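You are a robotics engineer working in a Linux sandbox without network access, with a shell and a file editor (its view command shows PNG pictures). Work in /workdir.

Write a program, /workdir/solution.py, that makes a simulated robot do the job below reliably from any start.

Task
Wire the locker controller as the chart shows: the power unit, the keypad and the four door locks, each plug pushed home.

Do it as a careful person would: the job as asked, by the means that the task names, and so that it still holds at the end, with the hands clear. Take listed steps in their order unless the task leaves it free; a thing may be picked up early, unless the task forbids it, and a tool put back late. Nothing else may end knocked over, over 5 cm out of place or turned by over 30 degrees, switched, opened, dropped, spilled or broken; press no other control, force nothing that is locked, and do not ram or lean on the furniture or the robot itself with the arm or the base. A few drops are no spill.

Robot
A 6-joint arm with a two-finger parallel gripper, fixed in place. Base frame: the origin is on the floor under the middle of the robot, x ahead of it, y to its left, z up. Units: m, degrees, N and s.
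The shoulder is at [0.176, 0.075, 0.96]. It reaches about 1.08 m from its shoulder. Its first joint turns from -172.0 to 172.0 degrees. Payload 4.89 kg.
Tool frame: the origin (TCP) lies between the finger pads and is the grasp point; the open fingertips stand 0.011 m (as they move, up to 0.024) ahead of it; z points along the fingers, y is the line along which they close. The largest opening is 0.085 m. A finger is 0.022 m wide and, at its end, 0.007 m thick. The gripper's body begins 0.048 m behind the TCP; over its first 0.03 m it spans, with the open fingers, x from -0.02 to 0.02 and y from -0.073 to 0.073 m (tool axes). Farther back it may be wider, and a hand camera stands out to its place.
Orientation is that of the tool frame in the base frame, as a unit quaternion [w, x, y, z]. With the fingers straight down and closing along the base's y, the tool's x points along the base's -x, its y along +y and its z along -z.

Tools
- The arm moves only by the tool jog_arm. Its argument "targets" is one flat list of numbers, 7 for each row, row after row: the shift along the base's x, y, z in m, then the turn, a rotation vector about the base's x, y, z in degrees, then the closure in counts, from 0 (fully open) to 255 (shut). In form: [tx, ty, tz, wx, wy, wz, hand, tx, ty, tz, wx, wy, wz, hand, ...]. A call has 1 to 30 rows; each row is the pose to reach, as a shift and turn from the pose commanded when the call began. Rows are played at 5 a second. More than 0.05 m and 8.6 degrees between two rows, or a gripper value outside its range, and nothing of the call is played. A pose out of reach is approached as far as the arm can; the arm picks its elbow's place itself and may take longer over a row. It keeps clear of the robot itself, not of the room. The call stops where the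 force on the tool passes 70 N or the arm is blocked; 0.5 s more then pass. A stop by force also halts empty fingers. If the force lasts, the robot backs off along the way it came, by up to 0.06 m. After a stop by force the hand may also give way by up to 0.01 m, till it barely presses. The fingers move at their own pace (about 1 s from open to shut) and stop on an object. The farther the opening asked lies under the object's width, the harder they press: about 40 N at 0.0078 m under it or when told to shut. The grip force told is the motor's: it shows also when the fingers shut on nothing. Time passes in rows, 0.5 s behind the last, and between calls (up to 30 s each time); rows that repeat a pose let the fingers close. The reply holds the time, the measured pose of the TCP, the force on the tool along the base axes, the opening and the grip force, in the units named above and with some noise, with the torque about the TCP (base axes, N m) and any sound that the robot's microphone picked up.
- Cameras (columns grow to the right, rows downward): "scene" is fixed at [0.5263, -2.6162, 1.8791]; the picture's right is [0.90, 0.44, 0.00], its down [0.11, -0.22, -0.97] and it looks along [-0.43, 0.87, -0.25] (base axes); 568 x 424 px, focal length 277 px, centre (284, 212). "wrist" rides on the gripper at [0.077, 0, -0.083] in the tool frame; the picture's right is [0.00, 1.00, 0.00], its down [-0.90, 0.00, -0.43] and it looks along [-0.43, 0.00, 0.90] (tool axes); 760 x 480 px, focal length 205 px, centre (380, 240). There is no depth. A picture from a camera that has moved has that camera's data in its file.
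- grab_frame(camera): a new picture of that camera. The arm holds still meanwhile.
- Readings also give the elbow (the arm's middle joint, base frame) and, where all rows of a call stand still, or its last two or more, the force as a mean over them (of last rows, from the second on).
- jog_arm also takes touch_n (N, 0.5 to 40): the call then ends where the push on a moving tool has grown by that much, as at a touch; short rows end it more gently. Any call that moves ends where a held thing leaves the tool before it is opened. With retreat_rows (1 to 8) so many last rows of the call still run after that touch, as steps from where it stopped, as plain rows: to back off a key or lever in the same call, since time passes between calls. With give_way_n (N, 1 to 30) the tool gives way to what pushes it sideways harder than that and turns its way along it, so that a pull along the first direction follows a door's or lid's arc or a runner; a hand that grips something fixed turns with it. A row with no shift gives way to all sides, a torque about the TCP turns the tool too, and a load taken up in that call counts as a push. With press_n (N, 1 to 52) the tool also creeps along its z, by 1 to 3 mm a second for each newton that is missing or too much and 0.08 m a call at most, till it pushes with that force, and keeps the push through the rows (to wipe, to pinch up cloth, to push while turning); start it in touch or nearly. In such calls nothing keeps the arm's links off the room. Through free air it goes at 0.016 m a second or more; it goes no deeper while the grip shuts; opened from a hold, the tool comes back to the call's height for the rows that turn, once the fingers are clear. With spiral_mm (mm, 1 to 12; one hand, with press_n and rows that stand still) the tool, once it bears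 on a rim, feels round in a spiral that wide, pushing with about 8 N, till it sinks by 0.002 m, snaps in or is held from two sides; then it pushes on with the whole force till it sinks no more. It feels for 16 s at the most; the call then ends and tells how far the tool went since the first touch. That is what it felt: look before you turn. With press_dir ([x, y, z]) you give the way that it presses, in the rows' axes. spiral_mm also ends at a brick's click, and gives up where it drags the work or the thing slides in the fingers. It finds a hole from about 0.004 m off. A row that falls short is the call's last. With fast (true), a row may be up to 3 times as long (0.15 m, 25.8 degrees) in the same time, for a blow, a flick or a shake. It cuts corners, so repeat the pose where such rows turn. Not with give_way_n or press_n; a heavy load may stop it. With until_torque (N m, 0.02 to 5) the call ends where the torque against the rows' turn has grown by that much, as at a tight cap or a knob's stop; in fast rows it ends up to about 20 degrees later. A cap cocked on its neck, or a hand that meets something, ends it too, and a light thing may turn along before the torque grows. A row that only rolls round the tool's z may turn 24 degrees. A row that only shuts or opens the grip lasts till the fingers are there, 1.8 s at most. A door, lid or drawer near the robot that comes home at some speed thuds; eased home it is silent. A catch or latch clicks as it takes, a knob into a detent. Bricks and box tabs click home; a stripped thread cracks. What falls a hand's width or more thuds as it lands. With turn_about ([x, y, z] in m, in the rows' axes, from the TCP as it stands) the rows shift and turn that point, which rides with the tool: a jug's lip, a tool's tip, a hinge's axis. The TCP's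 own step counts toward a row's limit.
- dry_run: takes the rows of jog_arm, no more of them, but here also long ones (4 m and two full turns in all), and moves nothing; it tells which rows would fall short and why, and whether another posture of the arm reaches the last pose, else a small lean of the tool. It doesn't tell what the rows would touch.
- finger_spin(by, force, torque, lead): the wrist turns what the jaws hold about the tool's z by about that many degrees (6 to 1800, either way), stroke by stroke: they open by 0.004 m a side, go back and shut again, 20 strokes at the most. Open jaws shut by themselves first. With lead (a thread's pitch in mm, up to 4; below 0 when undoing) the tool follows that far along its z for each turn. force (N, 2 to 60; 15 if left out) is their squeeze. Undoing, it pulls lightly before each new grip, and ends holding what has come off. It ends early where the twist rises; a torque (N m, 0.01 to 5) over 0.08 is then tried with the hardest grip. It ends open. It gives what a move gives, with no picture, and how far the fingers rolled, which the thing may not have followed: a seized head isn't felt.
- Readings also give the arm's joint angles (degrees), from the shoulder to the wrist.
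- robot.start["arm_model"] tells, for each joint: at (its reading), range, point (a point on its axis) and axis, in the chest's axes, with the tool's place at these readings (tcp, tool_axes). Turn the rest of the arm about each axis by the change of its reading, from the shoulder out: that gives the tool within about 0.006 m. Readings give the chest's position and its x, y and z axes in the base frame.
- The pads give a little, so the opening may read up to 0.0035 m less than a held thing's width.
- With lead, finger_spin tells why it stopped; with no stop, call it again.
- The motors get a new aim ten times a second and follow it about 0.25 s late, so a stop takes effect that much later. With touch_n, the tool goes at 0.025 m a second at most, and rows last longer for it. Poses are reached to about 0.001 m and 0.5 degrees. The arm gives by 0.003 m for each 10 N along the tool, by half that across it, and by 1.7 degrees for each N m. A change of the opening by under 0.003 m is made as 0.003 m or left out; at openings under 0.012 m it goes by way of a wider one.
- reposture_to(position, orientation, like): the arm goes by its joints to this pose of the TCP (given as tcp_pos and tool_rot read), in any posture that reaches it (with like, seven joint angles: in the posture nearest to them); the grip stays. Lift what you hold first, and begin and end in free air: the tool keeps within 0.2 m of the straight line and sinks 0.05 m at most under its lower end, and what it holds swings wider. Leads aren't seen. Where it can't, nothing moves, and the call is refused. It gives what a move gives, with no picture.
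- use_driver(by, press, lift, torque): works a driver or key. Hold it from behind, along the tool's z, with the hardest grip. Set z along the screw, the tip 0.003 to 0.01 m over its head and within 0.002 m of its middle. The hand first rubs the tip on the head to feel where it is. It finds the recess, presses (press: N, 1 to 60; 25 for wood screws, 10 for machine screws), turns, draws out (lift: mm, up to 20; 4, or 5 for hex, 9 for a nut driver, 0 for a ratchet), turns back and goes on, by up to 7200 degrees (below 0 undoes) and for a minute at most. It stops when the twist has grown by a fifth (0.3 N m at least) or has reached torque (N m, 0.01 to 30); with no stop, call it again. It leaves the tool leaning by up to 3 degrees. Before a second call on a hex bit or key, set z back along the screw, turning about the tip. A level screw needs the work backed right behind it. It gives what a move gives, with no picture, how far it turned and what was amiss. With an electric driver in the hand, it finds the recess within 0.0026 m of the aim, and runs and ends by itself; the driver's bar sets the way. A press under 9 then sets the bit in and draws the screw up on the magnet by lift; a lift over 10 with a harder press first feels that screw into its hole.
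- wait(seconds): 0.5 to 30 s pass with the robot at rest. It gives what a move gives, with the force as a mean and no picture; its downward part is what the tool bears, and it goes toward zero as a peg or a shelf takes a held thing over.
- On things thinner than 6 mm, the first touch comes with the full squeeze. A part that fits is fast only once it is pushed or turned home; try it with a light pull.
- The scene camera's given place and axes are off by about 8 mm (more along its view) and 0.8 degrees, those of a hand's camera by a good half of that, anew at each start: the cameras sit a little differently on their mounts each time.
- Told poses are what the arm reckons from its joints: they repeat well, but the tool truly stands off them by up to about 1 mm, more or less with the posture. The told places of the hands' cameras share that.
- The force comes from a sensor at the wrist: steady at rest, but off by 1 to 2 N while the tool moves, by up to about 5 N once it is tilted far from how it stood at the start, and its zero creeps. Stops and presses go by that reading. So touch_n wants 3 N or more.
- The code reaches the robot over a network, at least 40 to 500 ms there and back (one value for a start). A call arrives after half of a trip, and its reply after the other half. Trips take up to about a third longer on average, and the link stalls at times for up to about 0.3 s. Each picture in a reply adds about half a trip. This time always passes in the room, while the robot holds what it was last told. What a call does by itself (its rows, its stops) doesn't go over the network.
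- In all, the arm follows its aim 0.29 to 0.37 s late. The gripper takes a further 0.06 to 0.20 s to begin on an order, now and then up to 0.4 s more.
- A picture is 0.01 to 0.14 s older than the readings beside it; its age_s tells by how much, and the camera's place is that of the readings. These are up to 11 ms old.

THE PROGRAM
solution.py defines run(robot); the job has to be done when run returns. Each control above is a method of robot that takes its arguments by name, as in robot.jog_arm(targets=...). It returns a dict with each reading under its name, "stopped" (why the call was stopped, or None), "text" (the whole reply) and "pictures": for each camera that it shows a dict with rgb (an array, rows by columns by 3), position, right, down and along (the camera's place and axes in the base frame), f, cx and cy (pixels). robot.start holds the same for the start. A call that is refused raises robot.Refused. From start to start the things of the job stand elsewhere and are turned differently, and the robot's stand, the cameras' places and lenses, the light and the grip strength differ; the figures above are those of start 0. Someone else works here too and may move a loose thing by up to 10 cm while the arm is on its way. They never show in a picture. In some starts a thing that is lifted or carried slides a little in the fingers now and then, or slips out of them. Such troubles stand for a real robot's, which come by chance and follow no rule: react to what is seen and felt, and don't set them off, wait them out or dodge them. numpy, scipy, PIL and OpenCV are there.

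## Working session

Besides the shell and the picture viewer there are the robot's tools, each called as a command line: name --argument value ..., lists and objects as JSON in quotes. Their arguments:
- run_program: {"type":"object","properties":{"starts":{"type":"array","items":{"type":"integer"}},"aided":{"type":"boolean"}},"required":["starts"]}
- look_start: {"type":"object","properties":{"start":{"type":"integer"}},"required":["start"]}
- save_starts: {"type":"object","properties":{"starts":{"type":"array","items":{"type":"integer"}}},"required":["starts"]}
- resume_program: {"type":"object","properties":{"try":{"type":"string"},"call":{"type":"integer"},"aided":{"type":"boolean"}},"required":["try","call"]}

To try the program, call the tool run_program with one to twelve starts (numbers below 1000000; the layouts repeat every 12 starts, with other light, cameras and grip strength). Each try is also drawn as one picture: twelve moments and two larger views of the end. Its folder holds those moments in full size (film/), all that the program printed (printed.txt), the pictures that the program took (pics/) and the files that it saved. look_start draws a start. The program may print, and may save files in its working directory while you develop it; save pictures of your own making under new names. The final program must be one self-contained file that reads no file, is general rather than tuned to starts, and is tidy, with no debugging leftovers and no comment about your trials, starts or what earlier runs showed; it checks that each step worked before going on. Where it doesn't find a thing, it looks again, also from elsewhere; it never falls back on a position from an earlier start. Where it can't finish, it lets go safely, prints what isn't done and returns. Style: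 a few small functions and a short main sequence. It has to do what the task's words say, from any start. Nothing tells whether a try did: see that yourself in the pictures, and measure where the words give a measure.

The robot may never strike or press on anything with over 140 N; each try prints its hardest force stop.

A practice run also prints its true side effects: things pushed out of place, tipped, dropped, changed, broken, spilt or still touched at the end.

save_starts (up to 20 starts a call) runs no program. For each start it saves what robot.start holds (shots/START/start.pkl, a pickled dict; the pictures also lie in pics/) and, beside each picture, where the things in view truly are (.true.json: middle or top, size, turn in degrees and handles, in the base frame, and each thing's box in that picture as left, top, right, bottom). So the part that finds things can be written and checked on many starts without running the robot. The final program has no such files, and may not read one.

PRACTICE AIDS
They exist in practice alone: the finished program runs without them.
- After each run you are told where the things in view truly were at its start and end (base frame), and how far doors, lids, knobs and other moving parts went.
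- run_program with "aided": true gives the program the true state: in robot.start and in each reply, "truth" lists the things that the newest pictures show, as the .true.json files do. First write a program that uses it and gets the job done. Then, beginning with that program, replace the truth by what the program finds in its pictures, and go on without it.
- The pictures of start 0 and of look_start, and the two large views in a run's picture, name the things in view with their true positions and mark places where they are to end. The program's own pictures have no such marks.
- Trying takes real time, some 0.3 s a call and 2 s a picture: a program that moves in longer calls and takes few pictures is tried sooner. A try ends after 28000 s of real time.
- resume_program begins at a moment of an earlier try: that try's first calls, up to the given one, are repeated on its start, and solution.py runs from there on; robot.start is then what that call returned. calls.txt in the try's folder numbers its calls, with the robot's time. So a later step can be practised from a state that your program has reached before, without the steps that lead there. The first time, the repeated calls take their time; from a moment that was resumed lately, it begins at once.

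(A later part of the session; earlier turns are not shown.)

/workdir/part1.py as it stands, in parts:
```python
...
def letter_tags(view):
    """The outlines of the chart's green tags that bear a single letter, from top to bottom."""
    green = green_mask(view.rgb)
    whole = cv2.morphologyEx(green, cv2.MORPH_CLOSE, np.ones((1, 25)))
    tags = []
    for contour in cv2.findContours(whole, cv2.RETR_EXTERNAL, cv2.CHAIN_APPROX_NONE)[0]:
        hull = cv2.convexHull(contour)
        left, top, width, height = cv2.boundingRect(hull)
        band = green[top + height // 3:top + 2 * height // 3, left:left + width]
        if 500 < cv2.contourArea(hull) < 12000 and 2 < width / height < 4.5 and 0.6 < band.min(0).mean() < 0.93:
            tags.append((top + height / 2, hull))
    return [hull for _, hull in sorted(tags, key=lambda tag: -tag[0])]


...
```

```bash
cd /workdir && cat part3.py && cat debug.py build.py
```

```text
# ---------------------------------------------------------------- arm

SHUT, AJAR, OPEN = 255, 182, 130
FULL_STRETCH = 0.814
WRIST_RANGE = 170
CARRY_HEIGHT = 0.06


class Arm:
    """The robot, moved and read in the bench frame."""

    def __init__(self, robot):
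        self.robot, self.reading = robot, robot.start
        self.bench, self.mount, self.closure = np.eye(4), np.zeros(6), SHUT
        self.sounds = ""

    def tool(self):
        matrix = pose(self.reading["tcp_pos"])
        matrix[:3, :3] = Rotation.from_quat(np.roll(self.reading["tool_rot"], -1)).as_matrix()
        return inv(self.bench) @ matrix

    def force(self):  # DEV
        return np.array(self.reading["contact_force"]) @ self.bench[:3, :3]  # DEV

    def holds(self):
        return self.closure == SHUT and self.reading["opening"] > 0.013

    def look(self):
        picture = self.robot.grab_frame(camera="wrist")["pictures"]["wrist"]
        return tinted(view_of(picture).moved(inv(self.bench), twist(self.mount)))

    def posture(self, tool):
        """At this tool pose: the span from shoulder to wrist (m) and the last joint's angle."""
        tool = self.bench @ tool
        wrist = tool[:3, 3] - 0.2421 * tool[:3, 2] - (0.06, 0, 0.96)
        turn = np.arctan2(wrist[1], wrist[0]) - np.arcsin(0.134 / max(norm(wrist[:2]), 0.134))
        side = np.array([-np.sin(turn), np.cos(turn), 0])
        link = np.cross(tool[:3, 2], side)
        link /= norm(link)
        return norm(wrist - 0.134 * side - 0.1 * link), heading((tool[:3, 1] @ side, tool[:3, 1] @ link))

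    def in_reach(self, tool):
        """The pose, drawn toward the robot and turned off the wrist's stop as far as needed."""
        inward = (inv(self.bench)[:3, 3] - tool[:3, 3]) * (1, 1, 0)
        while self.posture(tool)[0] > FULL_STRETCH:
            tool = pose(0.0005 * inward / norm(inward)) @ tool
        angle = self.posture(tool)[1]
        return turned(tool, tool[:3, 3], angle - np.clip(angle, -WRIST_RANGE, WRIST_RANGE))

    def play(self, poses, **options):
        """Runs through tool poses in one call. True if nothing stopped it."""
        start = self.bench @ self.tool()
        rows = []
        for goal in self.bench @ np.array(poses):
            turn = Rotation.from_matrix(goal[:3, :3] @ start[:3, :3].T).as_rotvec(degrees=True)
            rows += [*(goal[:3, 3] - start[:3, 3]), *turn, self.closure]
        self.reading = self.robot.jog_arm(targets=[float(value) for value in rows], **options)
        self.sounds += self.reading["text"].partition("heard:")[2].partition("\n")[0]
        if self.reading["stopped"] and not (options.get("touch_n", 0) > 20 and "as much as was asked" in self.reading["stopped"]): log("   stopped:", self.reading["stopped"][:100], self.force().round(1), options, "call", self.robot.n)  # DEV
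        return not self.reading["stopped"]

    def move(self, goal, step=0.04, **options):
        """Goes straight to a pose, turning the way that the wrist allows."""
        start, goal = self.tool(), self.in_reach(goal)
        first, last = (Rotation.from_matrix((end @ hand((0, 0, 0)))[:3, :3]).as_euler("ZYX", degrees=True)
                       for end in (start, goal))
        turn = last - first
        turn[0] += 360 * round((self.posture(start)[1] - self.posture(goal)[1] - turn[0]) / 360)
        shift = goal[:3, 3] - start[:3, 3]
        count = int(max(norm(shift) / step, abs(turn).sum() / 8)) + 1
        path = [self.in_reach(pose(start[:3, 3] + part * shift, *(first + part * turn)) @ hand((0, 0, 0)))
                for part in np.arange(1, count + 1) / count]
        return all(self.play(path[k:k + 18] + path[k:k + 18][-1:] * 2, **options) for k in range(0, count, 18))

    def settle(self, goal, **options):
        """Moves, then takes out what is left of the error."""
        for _ in range(3):
            if not self.move(goal, **options):
                return False
            if norm(self.tool()[:3, 3] - goal[:3, 3]) < 0.0005:
                break
        return True

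    def shift(self, vector, **options):
        return self.move(pose(vector) @ self.tool(), **options)

    def grip(self, closure):
        """Sets the fingers and returns their opening."""
        self.closure = closure
        self.play([self.tool()] * 4)
        return self.reading["opening"]


def vantage(target, yaw, lean, away):
    """The hand pose that shows target this far away from the camera, clear of the fingers."""
    return hand(target, yaw, lean) @ pose((0.3 * away - 0.076, 0, 0.083 - 0.954 * away))


# ---------------------------------------------------------------- looking round

class Stuck(Exception):
    """The job can't go on."""


def find_bench(arm):
    for bearing in (0, 45, -45, 90, -90):
        arm.move(pose(yaw=bearing) @ hand((0.55, 0, 1.15), 0, 20))
        bench = find_controller(arm.look())
        if bench is not None:
            arm.move(bench @ hand((-0.05, 0, 0.26), 0, 20))
            bench = find_controller(arm.look())
        if bench is not None:
            return bench
    raise Stuck("the controller was not found")


def measure_sockets(arm):
    """Sets the bench frame and the camera's mount, and returns each socket's place."""
    sockets = np.array([(0, y, SOCKET_HEIGHT) for y, _ in SOCKETS.values()])
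    views = []
    for away in (0.17, 0.15, 0.19):
        for y, yaw, lean in ((0, 0, 20), (0.04, -40, 35), (0, 0, 52), (-0.04, 40, 35), (0.2, 35, 35), (0.35, 35, 40),
                             (0.33, -15, 35), (0.2, -20, 40), (-0.2, 15, 40), (-0.2, -35, 35), (-0.32, -15, 45),
                             (-0.38, -45, 45)):
            arm.move(vantage((0, y, SOCKET_HEIGHT), yaw, lean, away))
            views.append(arm.look().moved(after=inv(twist(arm.mount))))
        for reach in (0.015, 0.008, 0.003):
            sockets, arm.mount, support = adjust(views, sockets, arm.mount, reach)
        log("support", support, "mount", (arm.mount * 1000).round(1))  # DEV
        if support.min() >= 2:
            frame = row_frame(sockets)
            arm.bench = arm.bench @ frame
            log("sockets", (apply(inv(frame), sockets) * 1000).round(1).tolist(), "bench", arm.bench[:3, 3].round(4), heading(arm.bench[:, 0]))  # DEV
            return {name: np.array([0, y, SOCKET_HEIGHT]) for name, y in zip(SOCKETS, apply(inv(frame), sockets)[:, 1])}
    raise Stuck("not all sockets were found")


def study_chart(arm):
    """The controller socket of each lock. Two readings have to agree."""
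    readings = []
    for x, y, z in ((0.10, -0.10, 0.28), (0.10, -0.06, 0.26), (0.06, -0.12, 0.27), (0.04, 0.0, 0.30), (0.08, -0.18, 0.30)):
        arm.move(hand((x, y, z), 0, 55))
        letters = read_chart(arm.look())
        log("chart", letters)  # DEV
        if letters and letters in readings:
            return {f"lock {number}": letter for number, letter in enumerate(letters, 1)}
        readings.append(letters)
    raise Stuck("the chart could not be read")


def distance(plug, other):
    return norm(plug.pose[:3, 3] - other.pose[:3, 3])


def distinct(plugs):
    """The plugs, best first, each only once."""
    kept = []
    for plug in sorted(plugs, key=lambda plug: -plug.score):
        if all(plug.colour != other.colour or distance(plug, other) > 0.022 for other in kept):
            kept.append(plug)
    return kept


def scan(arm, wanted):
    """The loose plugs of each colour, from left to right. wanted tells how many there should be."""
    plugs = []
    for x, stations in ((-0.16, (0.32, 0, -0.32)), (-0.24, (0.5, 0.16, -0.16, -0.5)), (-0.08, (0.5, 0.16, -0.16, -0.5))):
        missing = [colour for colour in wanted if sum(plug.colour == colour for plug in plugs) < wanted[colour]]
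        for y in stations[::1 if arm.tool()[1, 3] > 0 else -1] if missing else ():
            arm.move(vantage((x + 0.09, y, 0), 0, 0, 0.32))
            view = arm.look()
            for colour in missing:
                plugs = distinct(plugs + find_plugs(view, colour, (x, y), 0.24))
    best = {colour: [plug for plug in plugs if plug.colour == colour][:count] for colour, count in wanted.items()}
    return {colour: sorted(found, key=lambda plug: -plug.pose[1, 3]) for colour, found in best.items()}


def gap_at(arm, colour, socket):
    """The gap between a socket's face and the plug in it, or None if it is empty."""
    arm.move(vantage(seat(socket)[:3, 3], 0, 0, 0.17))
    view = arm.look()
    plug = max((fit_plug([view], colour, seat(socket, gap), (0.004, 0.002, 0, 0, 0, 0.05), (1.6, 0.8), pin=False)
                for gap in (0, 0.005, 0.01)), key=lambda plug: plug.score)
    log("  seated?", show_rel(inv(seat(socket)) @ plug.pose), round(plug.score, 2), round(filled(view, colour, plug.pose), 2), "truth", true_rel(arm, Plug(colour, seat(socket), 1)))  # DEV
    return -plug.pose[0, 3] - BODY[0] / 2 if plug.score > 0.25 and filled(view, colour, plug.pose) > 0.5 else None


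# ---------------------------------------------------------------- handling

def hand_outline():
    """Points on the outside of the hand and its camera in the tool frame, with the fingers ajar."""
    profile = np.array([(0.011, 0.012, 0.0235), (0.011, 0.0195, 0.0235), (0.011, 0.02, -0.012),
                        (0.0135, 0.045, -0.025), (0.0135, 0.067, -0.07)])
    edge = np.vstack([np.linspace(start, end, 7) for start, end in zip(profile, profile[1:])])
    return np.vstack([edge * (x, y, 1) for x in (-1, 0, 1) for y in (-1, 1)] + [box((0.036, 0.05, 0.036), (0.08, 0, -0.088))])


HAND_OUTLINE = hand_outline()


def clearance(tool, taken):
    """How far the hand stays from the bench, the devices and the plugs in the taken sockets."""
    x, y, z = apply(tool, HAND_OUTLINE).T
    gaps = [z + 0.0015, np.maximum(-x, z - DEVICE_HEIGHT)]
    return np.min(gaps + [np.max([TAIL - BODY[0] / 2 - x, abs(y - socket[1]) - 0.008, z - 0.04], axis=0) for socket in taken])


def hold(lean, roll=0.0):
    """The tool's pose in the frame of the plug that it holds. The fingertips pass over cords on the bench."""
    sine, cosine = np.sin(np.radians(lean)), np.cos(np.radians(lean))
    tips = 0.0045 + 0.0001 * abs(roll) - BODY[2] / 2
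    return pose(roll=roll) @ hand((-0.002 - 0.0185 * sine, 0, tips + 0.0235 * cosine + 0.011 * sine), 0, lean)


def seat(socket, gap=0.0, slant=0.0):
    """A plug's pose with this gap between its body and the socket's face, slanted about the socket's mouth."""
    return pose(socket, slant, 0, slant) @ pose((-BODY[0] / 2 - gap, 0, 0))


def slant_for(arm, socket, grasp):
    """The least slant, within the socket's play, at which the arm can push a plug home. None if there is none."""
    return next((slant for slant in (0, 1, -1, 2, -2, 3, -3, 4, -4)
                 if arm.posture(seat(socket, -0.012, slant) @ grasp)[0] < FULL_STRETCH - 0.003), None)


def plan_grasp(arm, plug, socket, taken):
    """The tool's pose in the plug's frame that best suits both taking the plug and pushing it home."""
    options = []
    for lean, roll in itertools.product((0, 5, 10, 16, 22, 28, 34, 40, 46), (0, 5, -5, 10, -10)):
        grasp = hold(lean, roll)
        tool, stretch = plug.pose @ grasp, arm.posture(seat(socket, -0.012) @ grasp)[0]
        trouble = max(0.003 - clearance(tool, taken), 0) + max(arm.posture(tool)[0] - 0.805, 0)
        strain = 20 if slant_for(arm, socket, grasp) is None else 200 * max(stretch - 0.795, 0)
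        options.append((1e4 * trouble + strain + 0.3 * abs(roll) + 0.02 * abs(lean - 10), grasp))
    log("  plan", round(min(options, key=lambda option: option[0])[0], 1), show_rel(min(options, key=lambda option: option[0])[1] @ hand((0, 0, 0))))  # DEV
    return min(options, key=lambda option: option[0])[1]


def close_look(arm, plug, socket, taken):
    """The plug as it lies now, seen from the side and from above, and the picture from above. None if it is gone."""
    for _ in range(3):
        hover = pose((0, 0, 0.06)) @ plug.pose @ plan_grasp(arm, plug, socket, taken)
        across = plug.pose[:3, 1] * -np.sign(plug.pose[:3, 1] @ (plug.pose[:3, 3] - inv(arm.bench)[:3, 3]))
        views = []
        for offset in (0.07 * across + (0, 0, 0.025), (0, 0, 0)):
            arm.move(pose(offset) @ hover)
            views.append(arm.look())
        seen = [find_plugs(view, plug.colour, plug.pose[:2, 3], 0.13) for view in views]
        log("  look", *[[show(p) for p in ps] for ps in seen])  # DEV
        if not any(seen):
            return None
        before, plug = plug, min(seen[1] or seen[0], key=lambda other: distance(other, plug))
        if distance(before, plug) < 0.02 and before.pose[:3, 0] @ plug.pose[:3, 0] > 0.8:
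            if any(distance(other, plug) < 0.006 for other in seen[0]):
                plug = resting(fit_plug(views, plug.colour, plug.pose, (0.005, 0.005, 0.003, 0, 0.05, 0.1), (1.6, 0.8)))
            log("  both", show(plug), show_rel(pose((0, 0, -0.0075)) @ plug.pose), round(filled(views[1], plug.colour, plug.pose), 2), "truth", true_rel(arm, plug))  # DEV
            return plug, views[1]
    return None


def let_go(arm, closure=AJAR):
    arm.grip(closure)
    arm.move(pose((0, 0, max(0.1 - arm.tool()[2, 3], 0.03))) @ arm.tool(), step=0.02)


def take(arm, tool):
    """Comes down from above, gently, and shuts the fingers. Returns the width of what they hold."""
    arm.closure, tool = AJAR, arm.in_reach(tool)
    arm.move(pose((0, 0, 0.05)) @ tool)
    if arm.move(pose((0, 0, 0.002)) @ tool, step=0.004, touch_n=8) and arm.settle(tool):
        arm.grip(SHUT)
        log("  width", arm.reading["opening"], arm.force().round(1))  # DEV
        return arm.reading["opening"]
    return 0.0


def push_in(arm, colour, grasp, socket, slant):
    """One try at pushing the held plug home, harder only once its pin has entered. True if it snaps in."""
    pin, ahead = pin_of(colour)[0], seat(socket, 0, slant)[:3, 0]
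    arm.sounds = ""
    for force in (22, 40, 40):
        steps = np.arange(0.0015, (seat(socket, -0.022) @ grasp - arm.tool())[0, 3], 0.0015)[:30]
        arm.play([pose(step * ahead) @ arm.tool() for step in steps], touch_n=force)
        gap = -(arm.tool() @ inv(grasp))[0, 3] - BODY[0] / 2
        log("  push", show_rel(inv(seat(socket)) @ arm.tool() @ inv(grasp)), arm.force().round(1), arm.sounds)  # DEV
        if "snap" in arm.sounds:
            return True
        if gap > pin - 0.002 or not arm.holds():
            break
    arm.shift(ahead * (gap - pin - 0.008), step=0.005)
    return False


def insert(arm, colour, grasp, socket):
    """Carries the held plug to its socket and pushes it home, trying round the mouth if it does not enter."""
    slant = slant_for(arm, socket, grasp)
    if slant is None:
        return False
    above = pose((-0.01, 0, CARRY_HEIGHT - SOCKET_HEIGHT)) @ seat(socket, 0.025, slant) @ grasp
    if not arm.move(above, touch_n=12):
        return False
    for y, z in ((0, 0.0004), (0, 0.0025), (0.0013, 0), (-0.0013, 0), (0, -0.002)):
        aim = socket + (0, y, z)
        if not (arm.holds() and arm.settle(seat(aim, pin_of(colour)[0] + 0.009, slant) @ grasp, touch_n=12)):
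            return False
        if z == 0.0004: arm.look(); log("  standoff", slant, arm.reading["opening"], "truth", true_rel(arm, Plug(colour, arm.tool() @ inv(grasp), 1)), np.round(arm.posture(arm.tool()), 3))  # DEV
        if push_in(arm, colour, grasp, aim, slant):
            return True
    return False


def put_down(arm, plug, grasp):
    """Lays the held plug on a free spot near where it came from, turned as it was."""
    wish = np.array([min(plug.pose[0, 3], -0.12), np.clip(plug.pose[1, 3], -0.33, 0.4), 0])
    arm.shift((-0.01, 0, max(CARRY_HEIGHT - (arm.tool() @ inv(grasp))[2, 3], 0)), touch_n=15)
    arm.move(pose((-0.06, wish[1], CARRY_HEIGHT)) @ grasp, touch_n=15)
    points, room = room_on_bench(arm.look(), plug.colour, wish)
    spot = points[np.argmax(np.minimum(room, 0.028) - 0.15 * norm(points - wish, axis=1))]
    log("  put down at", spot[:2].round(3))  # DEV
    tool = pose((*spot[:2], BODY[2] / 2), heading(plug.pose[:, 0])) @ grasp
    arm.move(pose((0, 0, 0.045)) @ tool, touch_n=15)
    arm.move(tool, step=0.004, touch_n=8)


def drag_out(arm, colour, place):
    """Pulls a plug that is hard to get at into the open, by a free stretch of its cord."""
    arm.move(vantage((np.clip(place[0], -0.14, -0.08), place[1], 0), 0, 0, 0.24))
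    cord = free_cord(arm.look(), colour, place)
    log("  drag", colour, cord is not None and show_rel(cord), "call", arm.robot.n)  # DEV
    if cord is None:
        return
    away = (cord[:3, 3] - place) * (1, 1, 0)
    pull = 0.07 * away / norm(away) - (0.04, 0, 0)
    pull[0] = max(pull[0], -0.25 - cord[0, 3])
    if 0.002 < take(arm, hand(cord[:3, 3] * (1, 1, 0) + (0, 0, 0.0252), heading(cord[:, 0]))) < 0.007:
        arm.shift((0, 0, 0.012), touch_n=10)
        arm.shift(pull, step=0.008, touch_n=10)
    let_go(arm)


def connect(arm, plug, socket, taken, tries):
    """Takes a loose plug to its socket, or else to a better place for the next try. True if it went home."""
    arm.closure = AJAR
    arm.move(pose((0, 0, 0.12)) @ plug.pose @ hold(10))
    plug, view = close_look(arm, plug, socket, taken) or (plug, None)
    if view is None and tries % 3 != 2:
        return False
    grasp = plan_grasp(arm, plug, socket, taken)
    blocked = clearance(plug.pose @ grasp, taken) < 0 or arm.posture(plug.pose @ grasp)[0] > FULL_STRETCH
    if blocked or tries % 3 == 2 or (tries % 3 == 0 and covered(view, plug)):
        drag_out(arm, plug.colour, plug.pose[:3, 3])
        return False
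    home = False
    if 0.014 < take(arm, plug.pose @ grasp) < 0.0185 and arm.shift((0, 0, CARRY_HEIGHT - plug.pose[2, 3]), touch_n=10):
        log("  lifted", arm.reading["opening"])  # DEV
        home = insert(arm, plug.colour, grasp, socket)
        if not home and arm.holds():
            put_down(arm, plug, grasp)
    let_go(arm, AJAR if home else OPEN)
    return home


def stays_home(arm, colour, socket):
    """Looks at a socket and pushes its plug again if that stands out. False if the socket is empty."""
    gap = gap_at(arm, colour, socket)
    if gap is not None and gap > 0.0025:
        grasp = plan_grasp(arm, Plug(colour, seat(socket, gap), 1), socket, [socket + (0, 1, 0)])
        if take(arm, seat(socket, gap) @ grasp) > 0.014:
            push_in(arm, colour, grasp, socket, 0)
        let_go(arm)
        gap = gap_at(arm, colour, socket)
    return gap is not None


# ---------------------------------------------------------------- the job

def share_out(chart, loose, sockets):
    """Each lead's two sockets from left to right, in the order of the task. Locks get the leads nearest to them."""
    pairs = [("power unit", "POWER"), ("keypad", "KEYS"), *chart.items()]
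    pairs = [sorted(pair, key=lambda name: -sockets[name][1]) for pair in pairs]
    middles = [np.mean([plug.pose[1, 3] for plug in loose[colour]] or 0) for colour in COLOURED]
    distances = np.subtract.outer(middles, [np.mean([sockets[name][1] for name in pair]) for pair in pairs[2:]])
    order = linear_sum_assignment(distances ** 2)[1]
    return {"black": pairs[0], "white": pairs[1], **{colour: pairs[2 + k] for colour, k in zip(COLOURED, order)}}


def best_first(plugs, partner, sockets, failures):
    """The socket to fill next, so that in all the fewest plugs come to lie under cords and the task's order is kept."""
    def place(name, dragged):
        anchor = sockets[partner[name]][:2] - (0.08, 0)
        way = plugs[name].pose[:2, 3] - anchor
        return anchor + way * (min(0.3 / norm(way), 1) if dragged and partner[name] in plugs else 1)

    @functools.cache
    def harm(name, last, other, dragged):
        start, end = sockets[name][:2], sockets[partner[name]][:2]
        route = [start, start - (0.07, 0)]
        route += [(start + end) / 2 - (0.12, 0), end - (0.07, 0)] if last else [place(partner[name], True)]
        cord = np.vstack([np.linspace(a, b, 20) for a, b in zip(route, route[1:])])
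        spot = place(other, dragged)
        risk = np.exp(-(norm(cord - spot, axis=1).min() / 0.035) ** 2) + 3 * np.exp(-(norm(start - spot) / 0.06) ** 2)
        rank = [{"black": 0, "white": 1}.get(plugs[which].colour, 2) for which in (name, other)]
        return (risk * (other != partner[name]) + 0.4 * (last and rank[0] > rank[1])
                + 0.3 * (spot[0] - plugs[name].pose[0, 3]) + 3 * (failures[name] // 4 > failures[other] // 4))

    @functools.cache
    def plan(left):
        return min(((sum(harm(name, partner[name] not in left, other, partner[other] not in left)
                         for other in left - {name}) + plan(left - {name})[0], name) for name in left), default=(0, None))

    if len(plugs) > 10: left = frozenset(plugs); log("order", round(plan(left)[0], 2), [(plan(left)[1], left := left - {plan(left)[1]})[0] for _ in plugs])  # DEV
    return plan(frozenset(plugs))[1]


def plugs_for(arm, leads, sockets, seated):
    """Looks for the loose plugs and gives each its socket."""
    loose = scan(arm, Counter(colour for name, colour in leads.items() if name not in seated))
    plugs = {}
    for colour, found in loose.items():
        free = [name for name in sockets if leads[name] == colour and name not in seated]
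        if len(found) == 1:
            free.sort(key=lambda name: abs(sockets[name][1] - found[0].pose[1, 3]))
        plugs.update(zip(free, found))
    return plugs


def wire(arm, chart, sockets, seated):
    """Fills the sockets one by one, and looks at them all again at the end."""
    links = share_out(chart, scan(arm, dict.fromkeys(TINTS, 2)), sockets)
    leads = {name: colour for colour, names in links.items() for name in names}
    partner = {name: other for names in links.values() for name, other in (names, names[::-1])}
    failures = Counter()
    while len(seated) < len(sockets) and sum(failures.values()) < 30:
        plugs = plugs_for(arm, leads, sockets, seated)
        name = best_first(plugs, partner, sockets, failures) or min(set(sockets) - seated, key=failures.__getitem__)
        log("#", name, name in plugs and show(plugs[name]), "call", arm.robot.n, "of", len(plugs))  # DEV
        if name not in plugs:
            drag_out(arm, leads[name], sockets[name])
        elif connect(arm, plugs[name], sockets[name], [sockets[other] for other in seated], failures[name]):
            seated.add(name)
        failures[name] += name not in seated
        if name not in seated: log("  FAILED")  # DEV
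        for name in list(sockets) if len(seated) == len(sockets) else seated & {name}:
            if not stays_home(arm, leads[name], sockets[name]):
                log("  LOST", name)  # DEV
                seated.remove(name)
                failures[name] += 1


def run(robot):
    robot = Recorder(robot)  # DEV
    arm, seated = Arm(robot), set()
    try:
        arm.bench = find_bench(arm)
        chart = study_chart(arm)
        arm.move(hand((-0.05, 0, 0.2), 0, 20))
        sockets = measure_sockets(arm)
        robot.note(bench=arm.bench, mount=arm.mount, sockets=sockets)  # DEV
        wire(arm, chart, sockets, seated)
    except (Stuck, robot.Refused) as trouble:
        print("Stopped:", trouble)
    finally:  # DEV
        arm.move(vantage((-0.07, 0, 0), 0, 0, 0.36)); arm.look(); robot.save()  # DEV
    let_go(arm)
    missing = [name for name in SOCKETS if name not in seated]
    print(f"Not done: no plug is home in {', '.join(missing)}." if missing else "All twelve plugs are home.")


import pickle
LOG = []
def log(*a):
    LOG.append(" ".join(map(str, a)))
def show(p):
    return f"{p.colour}({p.pose[0,3]*1000:.0f},{p.pose[1,3]*1000:.0f},{heading(p.pose[:,0]):.0f}d s{p.score:.2f})"
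def show_rel(m):
    e = Rotation.from_matrix(m[:3, :3]).as_euler("ZYX", degrees=True)
    return f"[{m[0,3]*1000:.1f} {m[1,3]*1000:.1f} {m[2,3]*1000:.1f} y{e[0]:.1f} p{e[1]:.1f} r{e[2]:.1f}]"
def odd_text(arm):
    skip = ("clock", "tcp_pos", "tool_rot", "contact_force", "mean force", "torque", "opening", "finger_force", "joint", "elbow", "chest")
    return " | ".join(l for l in arm.reading["text"].split("\n") if not l.startswith(skip))
def true_rel(arm, plug):
    T = [t for t in arm.robot.truth if t["name"] == plug.colour + " plug"]
    if not T: return "-"
    m = inv(arm.bench @ plug.pose)
    t = min(T, key=lambda t: norm(apply(m, t["centre"])))
    e = apply(m, t["centre"]) * 1000 - ({"black": -1, "white": -1.5}.get(plug.colour, 0.5) + 1, 0, 0)
    return f"[{e[0]:.1f} {e[1]:.1f} {e[2]:.1f} y{(t['yaw'] + 90 - heading((arm.bench @ plug.pose)[:, 0]) + 180) % 360 - 180:.0f} t{t.get('tilt', 0)}]"
class Recorder:
    def __init__(s, robot):
        s.r, s.start, s.Refused, s.truth, s.shots, s.last, s.info, s.n = robot, robot.start, robot.Refused, [], [], robot.start, {}, 0
    def jog_arm(s, **k):
        s.n += 1; s.last = s.r.jog_arm(**k)
        if "heard" in s.last["text"] and "heard: snap\n" not in s.last["text"] + "\n": log("   heard", s.last["text"].partition("heard:")[2][:60].split("\n")[0], "call", s.n)
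        return s.last
    def wait(s, **k):
        s.n += 1; s.last = s.r.wait(**k); return s.last
    def grab_frame(s, **k):
        s.n += 1; r = s.r.grab_frame(**k); s.truth = r.get("truth", [])
        import sys
        pic = dict(r["pictures"]["wrist"]); pic["rgb"] = cv2.imencode(".png", pic["rgb"])[1]
        s.shots.append(dict(call=s.n, where=sys._getframe(2).f_code.co_name, line=len(LOG), pic=pic, truth=s.truth,
                            reading={k: v for k, v in s.last.items() if k not in ("pictures", "truth", "arm_model")}))
        return r
    def note(s, **k): s.info.update(k)
    def save(s): open("log.txt", "w").write("\n".join(LOG) + "\n"); print("failures", sum("FAILED" in l for l in LOG)); pickle.dump(dict(s.info, shots=s.shots, log=LOG), open("rec.pkl", "wb"))
import sys,re
s=''.join(open(f'/workdir/part{k}.py').read() for k in (1,2,3))
if 'final' in sys.argv:
    s=''.join(l for l in s.splitlines(True) if not l.rstrip().endswith('# DEV'))
else:
    s+=open('/workdir/debug.py').read()
    for a in sys.argv[1:]: s+='\n'+open(a).read()
open('/workdir/solution.py','w').write(s); compile(s,'s','exec'); print(len(s.splitlines()),'lines')
```

```bash
cd /workdir && cat t13.py lg.py rec.py ds.py ev.py evp.py; ls; ls tries 2>/dev/null | tail -30
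```

```text
from rec import *
import glob,os
if not os.path.exists('charts.pkl') or len(sys.argv)>1:
    C=[]
    for f in sorted(glob.glob('runs/*/rec.pkl')):
        R=pickle.load(open(f,'rb')); C+=[(f.split('/')[1],s['pic']) for s in R['shots'] if s['where']=='study_chart']
    pickle.dump(C,open('charts.pkl','wb'))
for run,pic in pickle.load(open('charts.pkl','rb')):
    v=view_of(dict(pic,rgb=cv2.imdecode(pic['rgb'],1))); LOG[:]=['']; r=read_chart(v); print(run,r and ''.join(r),LOG[-1],[cv2.boundingRect(h)[2:] for h in letter_tags(v)] if not r else '')
import sys,re
def blocks(run):
    t=open(f'/workdir/runs/{run}/log.txt').read().replace('np.float64','').replace('stopped in row','row').replace('the force on the tool changed by as much as was asked; the commanded pose now lies ','touch ').replace(' p0.0 r0.0','')
    out=[]
    for b in re.split(r'\n(?=#)',t):
        L=[l for i,l in enumerate(b.split('\n')) if not l.startswith('  plan') or not any(x.startswith('  plan') for x in b.split('\n')[i+1:])]
        out.append('\n'.join(L))
    return out
if __name__=='__main__':
    mode=sys.argv[1]
    for run in sys.argv[2:]:
        print('==',run); B=blocks(run)[1:]
        for b in B:
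            odd='FAILED' in b or b.count('  push')>2 or 'heard' in b or 'stopped' in b
            if mode=='a' or mode=='f' and odd: print(b if b is not B[-1] else b.split('  seated?')[0])
            elif mode=='s': print(b.split('\n')[0],'FAILED' if 'FAILED' in b else '')
import pickle,sys,numpy as np,cv2
exec(open('/workdir/part1.py').read()+open('/workdir/part2.py').read()+open('/workdir/part3.py').read()+open('/workdir/debug.py').read())
from dev import save
class Shot(dict):
    def __missing__(s,k):
        s['view']=tinted(s['raw']); return s['view']
def rec(run):
    R=pickle.load(open(f'/workdir/runs/{run}/rec.pkl','rb'))
    R['shots']=[Shot(s) for s in R['shots']]
    for s in R['shots']:
        s['pic']=dict(s['pic'],rgb=cv2.imdecode(s['pic']['rgb'],1))
        if 'bench' in R:
            Bi=inv(R['bench']); s['raw']=view_of(s['pic']).moved(Bi,twist(R['mount']))
            m=pose(s['reading']['tcp_pos']); m[:3,:3]=Rotation.from_quat(np.roll(s['reading']['tool_rot'],-1)).as_matrix(); s['tool']=Bi@m
            s['plugs']=[]
            for t in s['truth']:
                if t['name'].endswith(' plug'):
                    c=t['name'].split()[0]
                    s['plugs'].append(Plug(c,pose(apply(Bi,t['centre']),t['yaw']+90-heading(R['bench'][:,0]))@pose((-{"black":-1,"white":-1.5}.get(c,0.5)/1000,0,0)),t.get('tilt',90)))
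    return R
def sheet(ims,cols,name):
    ims=list(ims)+[ims[0]*0]*(-len(ims)%cols)
    save(name,np.vstack([np.hstack(ims[k:k+cols]) for k in range(0,len(ims),cols)]))
def upright(s,crop=(130,630,0,330),k=1.0):
    im=cv2.resize(np.ascontiguousarray(s['pic']['rgb'][crop[2]:crop[3],crop[0]:crop[1]][::-1,::-1]),None,fx=k,fy=k,interpolation=cv2.INTER_CUBIC)
    cv2.putText(im,f"{s['call']} {s['where']}",(4,16),0,0.55,(255,0,255),2); return im
if __name__=='__main__':
    if len(sys.argv)==2:
        R=rec(sys.argv[1]); print(' '.join(f"{s['call']}{s['where'][:2]}" for s in R['shots']))
    else:
        ims=[]
        for a in sys.argv[1:]:
            if '_' in a: R=rec(a); S={s['call']:s for s in R['shots']}
            else: ims.append(upright(S[int(a)] if int(a)>0 else R['shots'][int(a)]))
        sheet(ims,3,'v')
# builds a detection data set: (run, call, colours, middle, radius)
from rec import *
import re
out=[]
for run in sys.argv[1:]:
    R=rec(run); log_=R['log']; k=0
    for s in R['shots']:
        if s['where'] not in('scan','close_look'): continue
        v=s['raw']; loose=[p for p in s['plugs'] if p.pose[2,3]<0.022]
        if s['where']=='close_look':
            head=[l for l in log_[:s['line']] if l.startswith('#')][-1]
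            m=re.search(r'(\w+)\((-?\d+),(-?\d+),',head); cs=[m[1]]; mid=np.array([float(m[2]),float(m[3])])/1000; rad=0.13
        else:
            k+=1
            if k>3 and k%7: continue
            cs=sorted({p.colour for p in loose}); mid=np.array([-0.16,v.camera[1,3]]); rad=0.24
        out.append(dict(run=run,call=s['call'],where=s['where'],cs=cs,mid=mid,rad=rad,png=cv2.imencode('.png',v.rgb)[1],cam=v.camera,f=v.f,centre=v.centre,plugs=[tuple(p) for p in s['plugs']]))
import os
old=pickle.load(open('ds.pkl','rb')) if os.path.exists('ds.pkl') else []
old=[d for d in old if d['run'] not in sys.argv]+out
pickle.dump(old,open('ds.pkl','wb')); print(len(old),sum(len(d['cs']) for d in old))
from rec import *
import time, multiprocessing as mp
D=pickle.load(open('ds.pkl','rb'))
def view(d): return tinted(View(cv2.imdecode(d['png'],1),d['cam'],d['f'],d['centre']))
def one(i):
    d=D[i]; v=view(d); res=[]
    for c in d['cs']:
        P=find_plugs(v,c,d['mid'],d['rad']); T=[Plug(*p) for p in d['plugs'] if p[0]==c]; used=set()
        for p in P:
            m=[(norm(t.pose[:2,3]-p.pose[:2,3]),j) for j,t in enumerate(T)]
            if not m or min(m)[0]>0.02 or T[min(m)[1]].pose[2,3]>0.022: res.append(('false',i,c,p.score,show(p),None)); continue
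            j=min(m)[1]; used.add(j); e=inv(p.pose)@T[j].pose; dy=heading(e[:,0])
            kind='flip' if abs(dy)>90 else 'bad' if abs(dy)>7 or norm(e[:2,3])>0.005 else 'ok'
            res.append((kind,i,c,p.score,show(p)+show_rel(e),[e[0,3]*1000,e[1,3]*1000,dy]))
        for j,t in enumerate(T):
            if j not in used and t.pose[2,3]<0.022 and abs(t.pose[:2,3]-d['mid']).max()<d['rad']-0.02 and in_sight(v,apply(t.pose,box((0.05,0.016,0.01)))).all(): res.append(('miss',i,c,0,show(t),None))
    return res
if __name__=='__main__':
    t0=time.time()
    idx=[i for i,d in enumerate(D) if len(sys.argv)<2 or any(a in d['run']+d['where'] for a in sys.argv[1:])]
    with mp.Pool(2) as p: res=sum(p.map(one,idx,4),[])
    pickle.dump(res,open('ev.pkl','wb'))
    print(Counter(r[0] for r in res),round(time.time()-t0))
    for r in sorted(res,key=lambda r:r[0]):
        if r[0]!='ok': print(r[0],r[1],D[r[1]]['run'],D[r[1]]['call'],D[r[1]]['where'][:2],r[4])
    for w in ('scan','close_look'):
        for c in TINTS:
            e=np.array([r[5]+[r[3]] for r in res if r[0]=='ok' and r[2]==c and D[r[1]]['where']==w])
            if len(e): print(w,c,len(e),'med',np.median(e,0).round(2),'sd',e.std(0).round(2),'low scores',np.sort(e[:,3])[:4].round(2))
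# crops of listed cases: picture with own-colour share below
from ev import *
res=pickle.load(open('ev.pkl','rb')); import re
sel=[r for r in res if r[0] in sys.argv[1:]][:24]
ims=[]
for r in sel:
    d=D[r[1]]; v=view(d); m=re.search(r'\((-?\d+),(-?\d+),',r[4]); P=np.array([float(m[1])/1000,float(m[2])/1000,0.0075])
    u=v.project(P); h=max(0.045*v.f/((P-v.camera[:3,3])@v.camera[:3,2]),20); k=180/(2*h)
    M=np.array([[-k,0,90+k*u[0]],[0,-k,90+k*u[1]]])
    a=cv2.warpAffine(v.rgb,M,(180,180),flags=cv2.INTER_CUBIC); b=cv2.warpAffine((v.shares[r[2]]*255).astype(np.uint8),M,(180,180))
    cv2.putText(a,f'{r[0]} {r[1]} {r[2]}',(2,12),0,0.45,(255,0,255),1); ims.append(np.vstack([a,np.dstack([b]*3)]))
sheet(ims,8,'v')
ba.py
base0.py
build.py
cal.pkl
charts.pkl
debug.py
dev.py
ds.pkl
ds.py
ev.pkl
ev.py
evp.py
fr.py
kin.py
lg.py
mont.py
o1.txt
o2.txt
part1.py
part2.py
part2_old.py
part2_v2.py
part3.py
part3_v1.py
pics
rec.py
runs
shots
so.py
solution.py
start0
t1.py
t10.py
t11.py
t12.py
t13.py
t2.py
t3.py
t4.py
t5.py
t6.py
t7.py
t8.py
t9.py
```

```bash
cd /workdir && export OMP_NUM_THREADS=1 && python3 t13.py 2>&1 | tail -80
```

```text
010_start1 BDAC likeness [0.65 0.74 0.74 0.82] [ 0.36 -0.06 -0.1  -0.08] 
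010_start1 BDAC likeness [0.61 0.79 0.73 0.83] [ 0.39 -0.08 -0.1  -0.21] 
010_start10 BDAC likeness [0.36 0.71 0.69 0.79] [ 0.32  0.02 -0.1  -0.09] 
010_start10 BDAC likeness [0.51 0.75 0.74 0.83] [ 0.41 -0.05 -0.18 -0.11] 
010_start4 BDAC likeness [0.64 0.77 0.73 0.83] [ 0.3  -0.04 -0.15 -0.19] 
010_start4 BDAC likeness [0.56 0.71 0.73 0.78] [ 0.36  0.   -0.15 -0.16] 
011_start0 None  [(55, 21), (58, 24), (60, 27)]
011_start0 None  [(55, 20), (58, 23), (60, 27)]
011_start1 BDAC likeness [0.56 0.79 0.76 0.83] [ 0.33 -0.05 -0.13 -0.07] 
011_start1 BDAC likeness [0.67 0.82 0.78 0.84] [ 0.34 -0.06 -0.2  -0.13] 
011_start10 BDAC likeness [0.54 0.72 0.74 0.79] [ 0.45 -0.   -0.21 -0.12] 
011_start10 BDAC likeness [0.5  0.75 0.76 0.76] [ 0.45 -0.05 -0.17 -0.11] 
011_start4 BDAC likeness [0.54 0.75 0.76 0.8 ] [ 0.44  0.03 -0.19 -0.17] 
011_start4 BDAC likeness [0.56 0.78 0.71 0.81] [ 0.21 -0.06 -0.15 -0.14] 
011_start7 BDAC likeness [0.48 0.73 0.7  0.84] [ 0.38 -0.1  -0.09 -0.16] 
011_start7 BDAC likeness [0.67 0.8  0.75 0.84] [ 0.24  0.01 -0.23 -0.17] 
011_start9 BDAC likeness [0.67 0.75 0.73 0.84] [ 0.48  0.06 -0.27 -0.11] 
011_start9 BDAC likeness [0.59 0.77 0.81 0.86] [ 0.46  0.01 -0.2  -0.16] 
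011_start9 BDAC likeness [0.47 0.78 0.74 0.87] [ 0.25  0.01 -0.1  -0.16] 
011_start9 BDAC likeness [0.6  0.67 0.78 0.77] [ 0.34 -0.04 -0.14 -0.02] 
011_start9 BDAC likeness [0.54 0.81 0.76 0.83] [ 0.36  0.05 -0.17 -0.14] 
012_start12 None  [(55, 21), (58, 24), (60, 28)]
012_start12 None  [(56, 21), (58, 24), (61, 27)]
012_start13 BDAC likeness [0.46 0.74 0.76 0.84] [ 0.46 -0.08 -0.02 -0.21] 
012_start13 BDAC likeness [0.61 0.69 0.74 0.87] [ 0.41 -0.13 -0.01 -0.14] 
012_start13 BDAC likeness [0.6  0.83 0.8  0.86] [ 0.31 -0.13 -0.1  -0.13] 
012_start13 BDAC likeness [0.6  0.84 0.79 0.89] [ 0.27 -0.01 -0.12 -0.15] 
012_start13 BDAC likeness [0.5  0.85 0.79 0.89] [ 0.08 -0.08 -0.06 -0.12] 
012_start14 BDAC likeness [0.44 0.41 0.69 0.78] [ 0.44 -0.05 -0.09 -0.1 ] 
012_start14 BDAC likeness [0.59 0.52 0.73 0.75] [ 0.35 -0.05 -0.18 -0.14] 
012_start15 None  [(66, 25), (68, 29), (72, 34)]
012_start15 None  [(64, 24), (68, 28), (71, 33)]
012_start16 BDAC likeness [0.6  0.72 0.72 0.82] [ 0.39 -0.09 -0.15 -0.09] 
012_start16 BDAC likeness [0.62 0.73 0.74 0.83] [ 0.26  0.03 -0.16 -0.11] 
012_start17 None  [(71, 27), (75, 32), (80, 38)]
012_start17 BDAC likeness [0.56 0.82 0.73 0.87] [ 0.37 -0.05 -0.08 -0.21] 
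012_start18 None  [(68, 27), (72, 31), (77, 36)]
012_start18 BDAC likeness [0.4  0.71 0.67 0.84] [ 0.4  -0.13 -0.01 -0.15] 
012_start19 BDAC likeness [0.54 0.73 0.66 0.86] [ 0.34 -0.09  0.01 -0.15] 
012_start19 BDAC likeness [0.46 0.68 0.61 0.86] [ 0.46 -0.07  0.07 -0.19] 
012_start20 None  [(75, 29), (80, 35), (85, 42)]
012_start20 None  [(80, 28), (85, 34), (91, 41)]
012_start21 BDAC likeness [0.49 0.66 0.69 0.81] [ 0.16 -0.05 -0.14 -0.06] 
012_start21 BDAC likeness [0.55 0.68 0.81 0.82] [ 0.46 -0.05 -0.22 -0.06] 
012_start22 BDAC likeness [0.42 0.74 0.66 0.83] [ 0.42 -0.13  0.02 -0.21] 
012_start22 BDAC likeness [0.57 0.71 0.77 0.87] [ 0.29 -0.06 -0.15 -0.15] 
012_start23 None  [(86, 34), (93, 40), (100, 48)]
012_start23 None  [(89, 33), (96, 38), (104, 47)]
012_start23 None  [(73, 27), (78, 32), (83, 37)]
```

```bash
cd /workdir && export OMP_NUM_THREADS=1 && sed -i 's/and 2 < width \/ height < 4.5/and 1.4 < width \/ height < 4.5/' part1.py && python3 t13.py 2>&1 | awk '{print $1,$2,$4,$5,$6,$7,$8,$9,$10,$11,$12,$13}' | grep -v "^01[01].*BDAC" | head -50
```

```text
012_start12 BDAC [0.51 0.69 0.77 0.74] [ 0.51 0.02 -0.22 -0.17] 
012_start12 BDAC [0.44 0.71 0.7 0.73] [ 0.15 0.03 -0.09 -0.15] 
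012_start13 BDAC [0.46 0.74 0.76 0.84] [ 0.46 -0.08 -0.02 -0.21] 
012_start13 BDAC [0.61 0.69 0.74 0.87] [ 0.41 -0.13 -0.01 -0.14] 
012_start13 BDAC [0.6 0.83 0.8 0.86] [ 0.31 -0.13 -0.1 -0.13] 
012_start13 BDAC [0.6 0.84 0.79 0.89] [ 0.27 -0.01 -0.12 -0.15] 
012_start13 BDAC [0.5 0.85 0.79 0.89] [ 0.08 -0.08 -0.06 -0.12] 
012_start14 BDAC [0.44 0.41 0.69 0.78] [ 0.44 -0.05 -0.09 -0.1 ]
012_start14 BDAC [0.59 0.52 0.73 0.75] [ 0.35 -0.05 -0.18 -0.14] 
012_start15 BDAC [0.51 0.7 0.79 0.83] [ 0.35 0.01 -0.16 -0.06] 
012_start15 BDAC [0.59 0.8 0.79 0.83] [ 0.35 -0.02 -0.22 -0.13] 
012_start16 BDAC [0.6 0.72 0.72 0.82] [ 0.39 -0.09 -0.15 -0.09] 
012_start16 BDAC [0.62 0.73 0.74 0.83] [ 0.26 0.03 -0.16 -0.11] 
012_start17 BDAC [0.57 0.86 0.76 0.87] [ 0.43 -0.05 -0.13 -0.14] 
012_start17 BDAC [0.56 0.82 0.73 0.87] [ 0.37 -0.05 -0.08 -0.21] 
012_start18 BDAC [0.65 0.8 0.74 0.88] [ 0.39 -0.15 -0.08 -0.16] 
012_start18 BDAC [0.4 0.71 0.67 0.84] [ 0.4 -0.13 -0.01 -0.15] 
012_start19 BDAC [0.54 0.73 0.66 0.86] [ 0.34 -0.09 0.01 -0.15] 
012_start19 BDAC [0.46 0.68 0.61 0.86] [ 0.46 -0.07 0.07 -0.19] 
012_start20 BDAC [0.47 0.79 0.73 0.81] [ 0.25 0. -0.06 -0.11] 
012_start20 BDAC [0.6 0.74 0.75 0.84] [ 0.4 -0.07 -0.13 -0.15] 
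012_start21 BDAC [0.49 0.66 0.69 0.81] [ 0.16 -0.05 -0.14 -0.06] 
012_start21 BDAC [0.55 0.68 0.81 0.82] [ 0.46 -0.05 -0.22 -0.06] 
012_start22 BDAC [0.42 0.74 0.66 0.83] [ 0.42 -0.13 0.02 -0.21] 
012_start22 BDAC [0.57 0.71 0.77 0.87] [ 0.29 -0.06 -0.15 -0.15] 
012_start23 BDAC [0.56 0.72 0.75 0.79] [ 0.39 0.07 -0.2 -0.12] 
012_start23 BDAC [0.58 0.76 0.74 0.82] [ 0.35 -0.01 -0.19 -0.11] 
012_start23 BDAC [0.63 0.65 0.75 0.81] [ 0.29 0. -0.19 -0.12] 
```

```bash
cd /workdir && export OMP_NUM_THREADS=1 && python3 lg.py s 012_start12 | head -60; for k in 14 15 16 17 18 19 20 21 22 23; do echo $k $(grep -c FAILED runs/012_start$k/log.txt) $(grep -c drag runs/012_start$k/log.txt) $(wc -l < runs/012_start$k/calls.txt) $(tail -1 runs/012_start$k/calls.txt | cut -c1-60); done
```

```text
== 012_start12
# keypad white(-56,-405,-79d s0.96) call 45 of 12 FAILED
# keypad white(-72,-379,-35d s0.99) call 104 of 12 FAILED
# POWER black(-90,119,-94d s0.99) call 151 of 12 FAILED
# POWER black(-121,189,-93d s0.79) call 174 of 12 FAILED
# POWER black(-120,189,-92d s0.80) call 195 of 12 FAILED
# lock 2 yellow(-142,319,101d s0.43) call 242 of 12 FAILED
# lock 2 yellow(-130,256,85d s0.49) call 265 of 12 
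# power unit black(-40,477,99d s1.02) call 292 of 11 
# POWER black(-60,190,158d s0.67) call 321 of 10 FAILED
# keypad white(-120,-330,-21d s1.09) call 376 of 10 FAILED
# B red(-147,119,-91d s1.03) call 397 of 10 
# keypad white(-195,-301,-25d s1.18) call 423 of 9 FAILED
# D yellow(-51,-98,-59d s0.90) call 470 of 9 
# KEYS white(-141,-102,42d s0.92) call 496 of 8 
# lock 1 red(-150,314,89d s1.09) call 524 of 7 
# lock 4 blue(-181,-443,-78d s1.01) call 551 of 6 
# C blue(-217,-75,90d s0.97) call 575 of 5 
# A green(-191,32,119d s1.15) call 602 of 4 
# lock 3 green(-182,-252,-111d s1.07) call 628 of 3 
# POWER black(-112,125,-166d s0.67) call 655 of 2 FAILED
# POWER black(-163,101,-97d s0.85) call 706 of 2 FAILED
# POWER black(-202,132,-120d s0.76) call 729 of 2 FAILED
# POWER black(-201,145,-126d s0.72) call 752 of 2 
# keypad white(-127,-306,-47d s1.11) call 778 of 1 FAILED
# keypad white(-124,-306,-41d s1.14) call 823 of 1 FAILED
# keypad white(-205,-251,-41d s1.10) call 846 of 1 FAILED
# keypad white(-125,-246,-27d s1.06) call 893 of 1 FAILED
# keypad white(-125,-247,-22d s1.08) call 935 of 1 FAILED
# keypad white(-202,-212,-31d s1.05) call 958 of 1 FAILED
# keypad white(-127,-211,-16d s1.06) call 1007 of 1 FAILED
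# keypad white(-125,-211,-9d s1.06) call 1050 of 1 FAILED
# keypad white(-193,-194,-18d s1.01) call 1072 of 1 FAILED
# keypad white(-125,-213,-7d s1.05) call 1118 of 1 FAILED
# keypad white(-141,-213,0d s1.01) call 1172 of 1 FAILED
# keypad white(-192,-210,-14d s1.06) call 1195 of 1 FAILED
# keypad white(-127,-210,-3d s1.02) call 1245 of 1 FAILED
# keypad white(-125,-212,3d s1.00) call 1289 of 1 FAILED
# keypad white(-186,-206,-1d s1.00) call 1310 of 1 FAILED
# keypad white(-126,-214,6d s1.01) call 1355 of 1 FAILED
# keypad white(-126,-213,11d s1.00) call 1404 of 1 FAILED
# keypad white(-182,-214,8d s1.00) call 1427 of 1 FAILED
14 0 0 385 385 869.9 s jog_arm
15 4 2 481 481 909.5 s jog_arm
16 7 5 628 628 1320.3 s jog_arm
17 1 1 406 406 811.2 s jog_arm
18 1 0 444 444 1084.2 s jog_arm
19 2 1 428 428 851.7 s jog_arm
20 1 0 406 406 806.8 s jog_arm
21 3 1 432 432 949.5 s jog_arm
22 0 0 394 394 798.4 s jog_arm
23 0 0 386 386 785.7 s jog_arm
```

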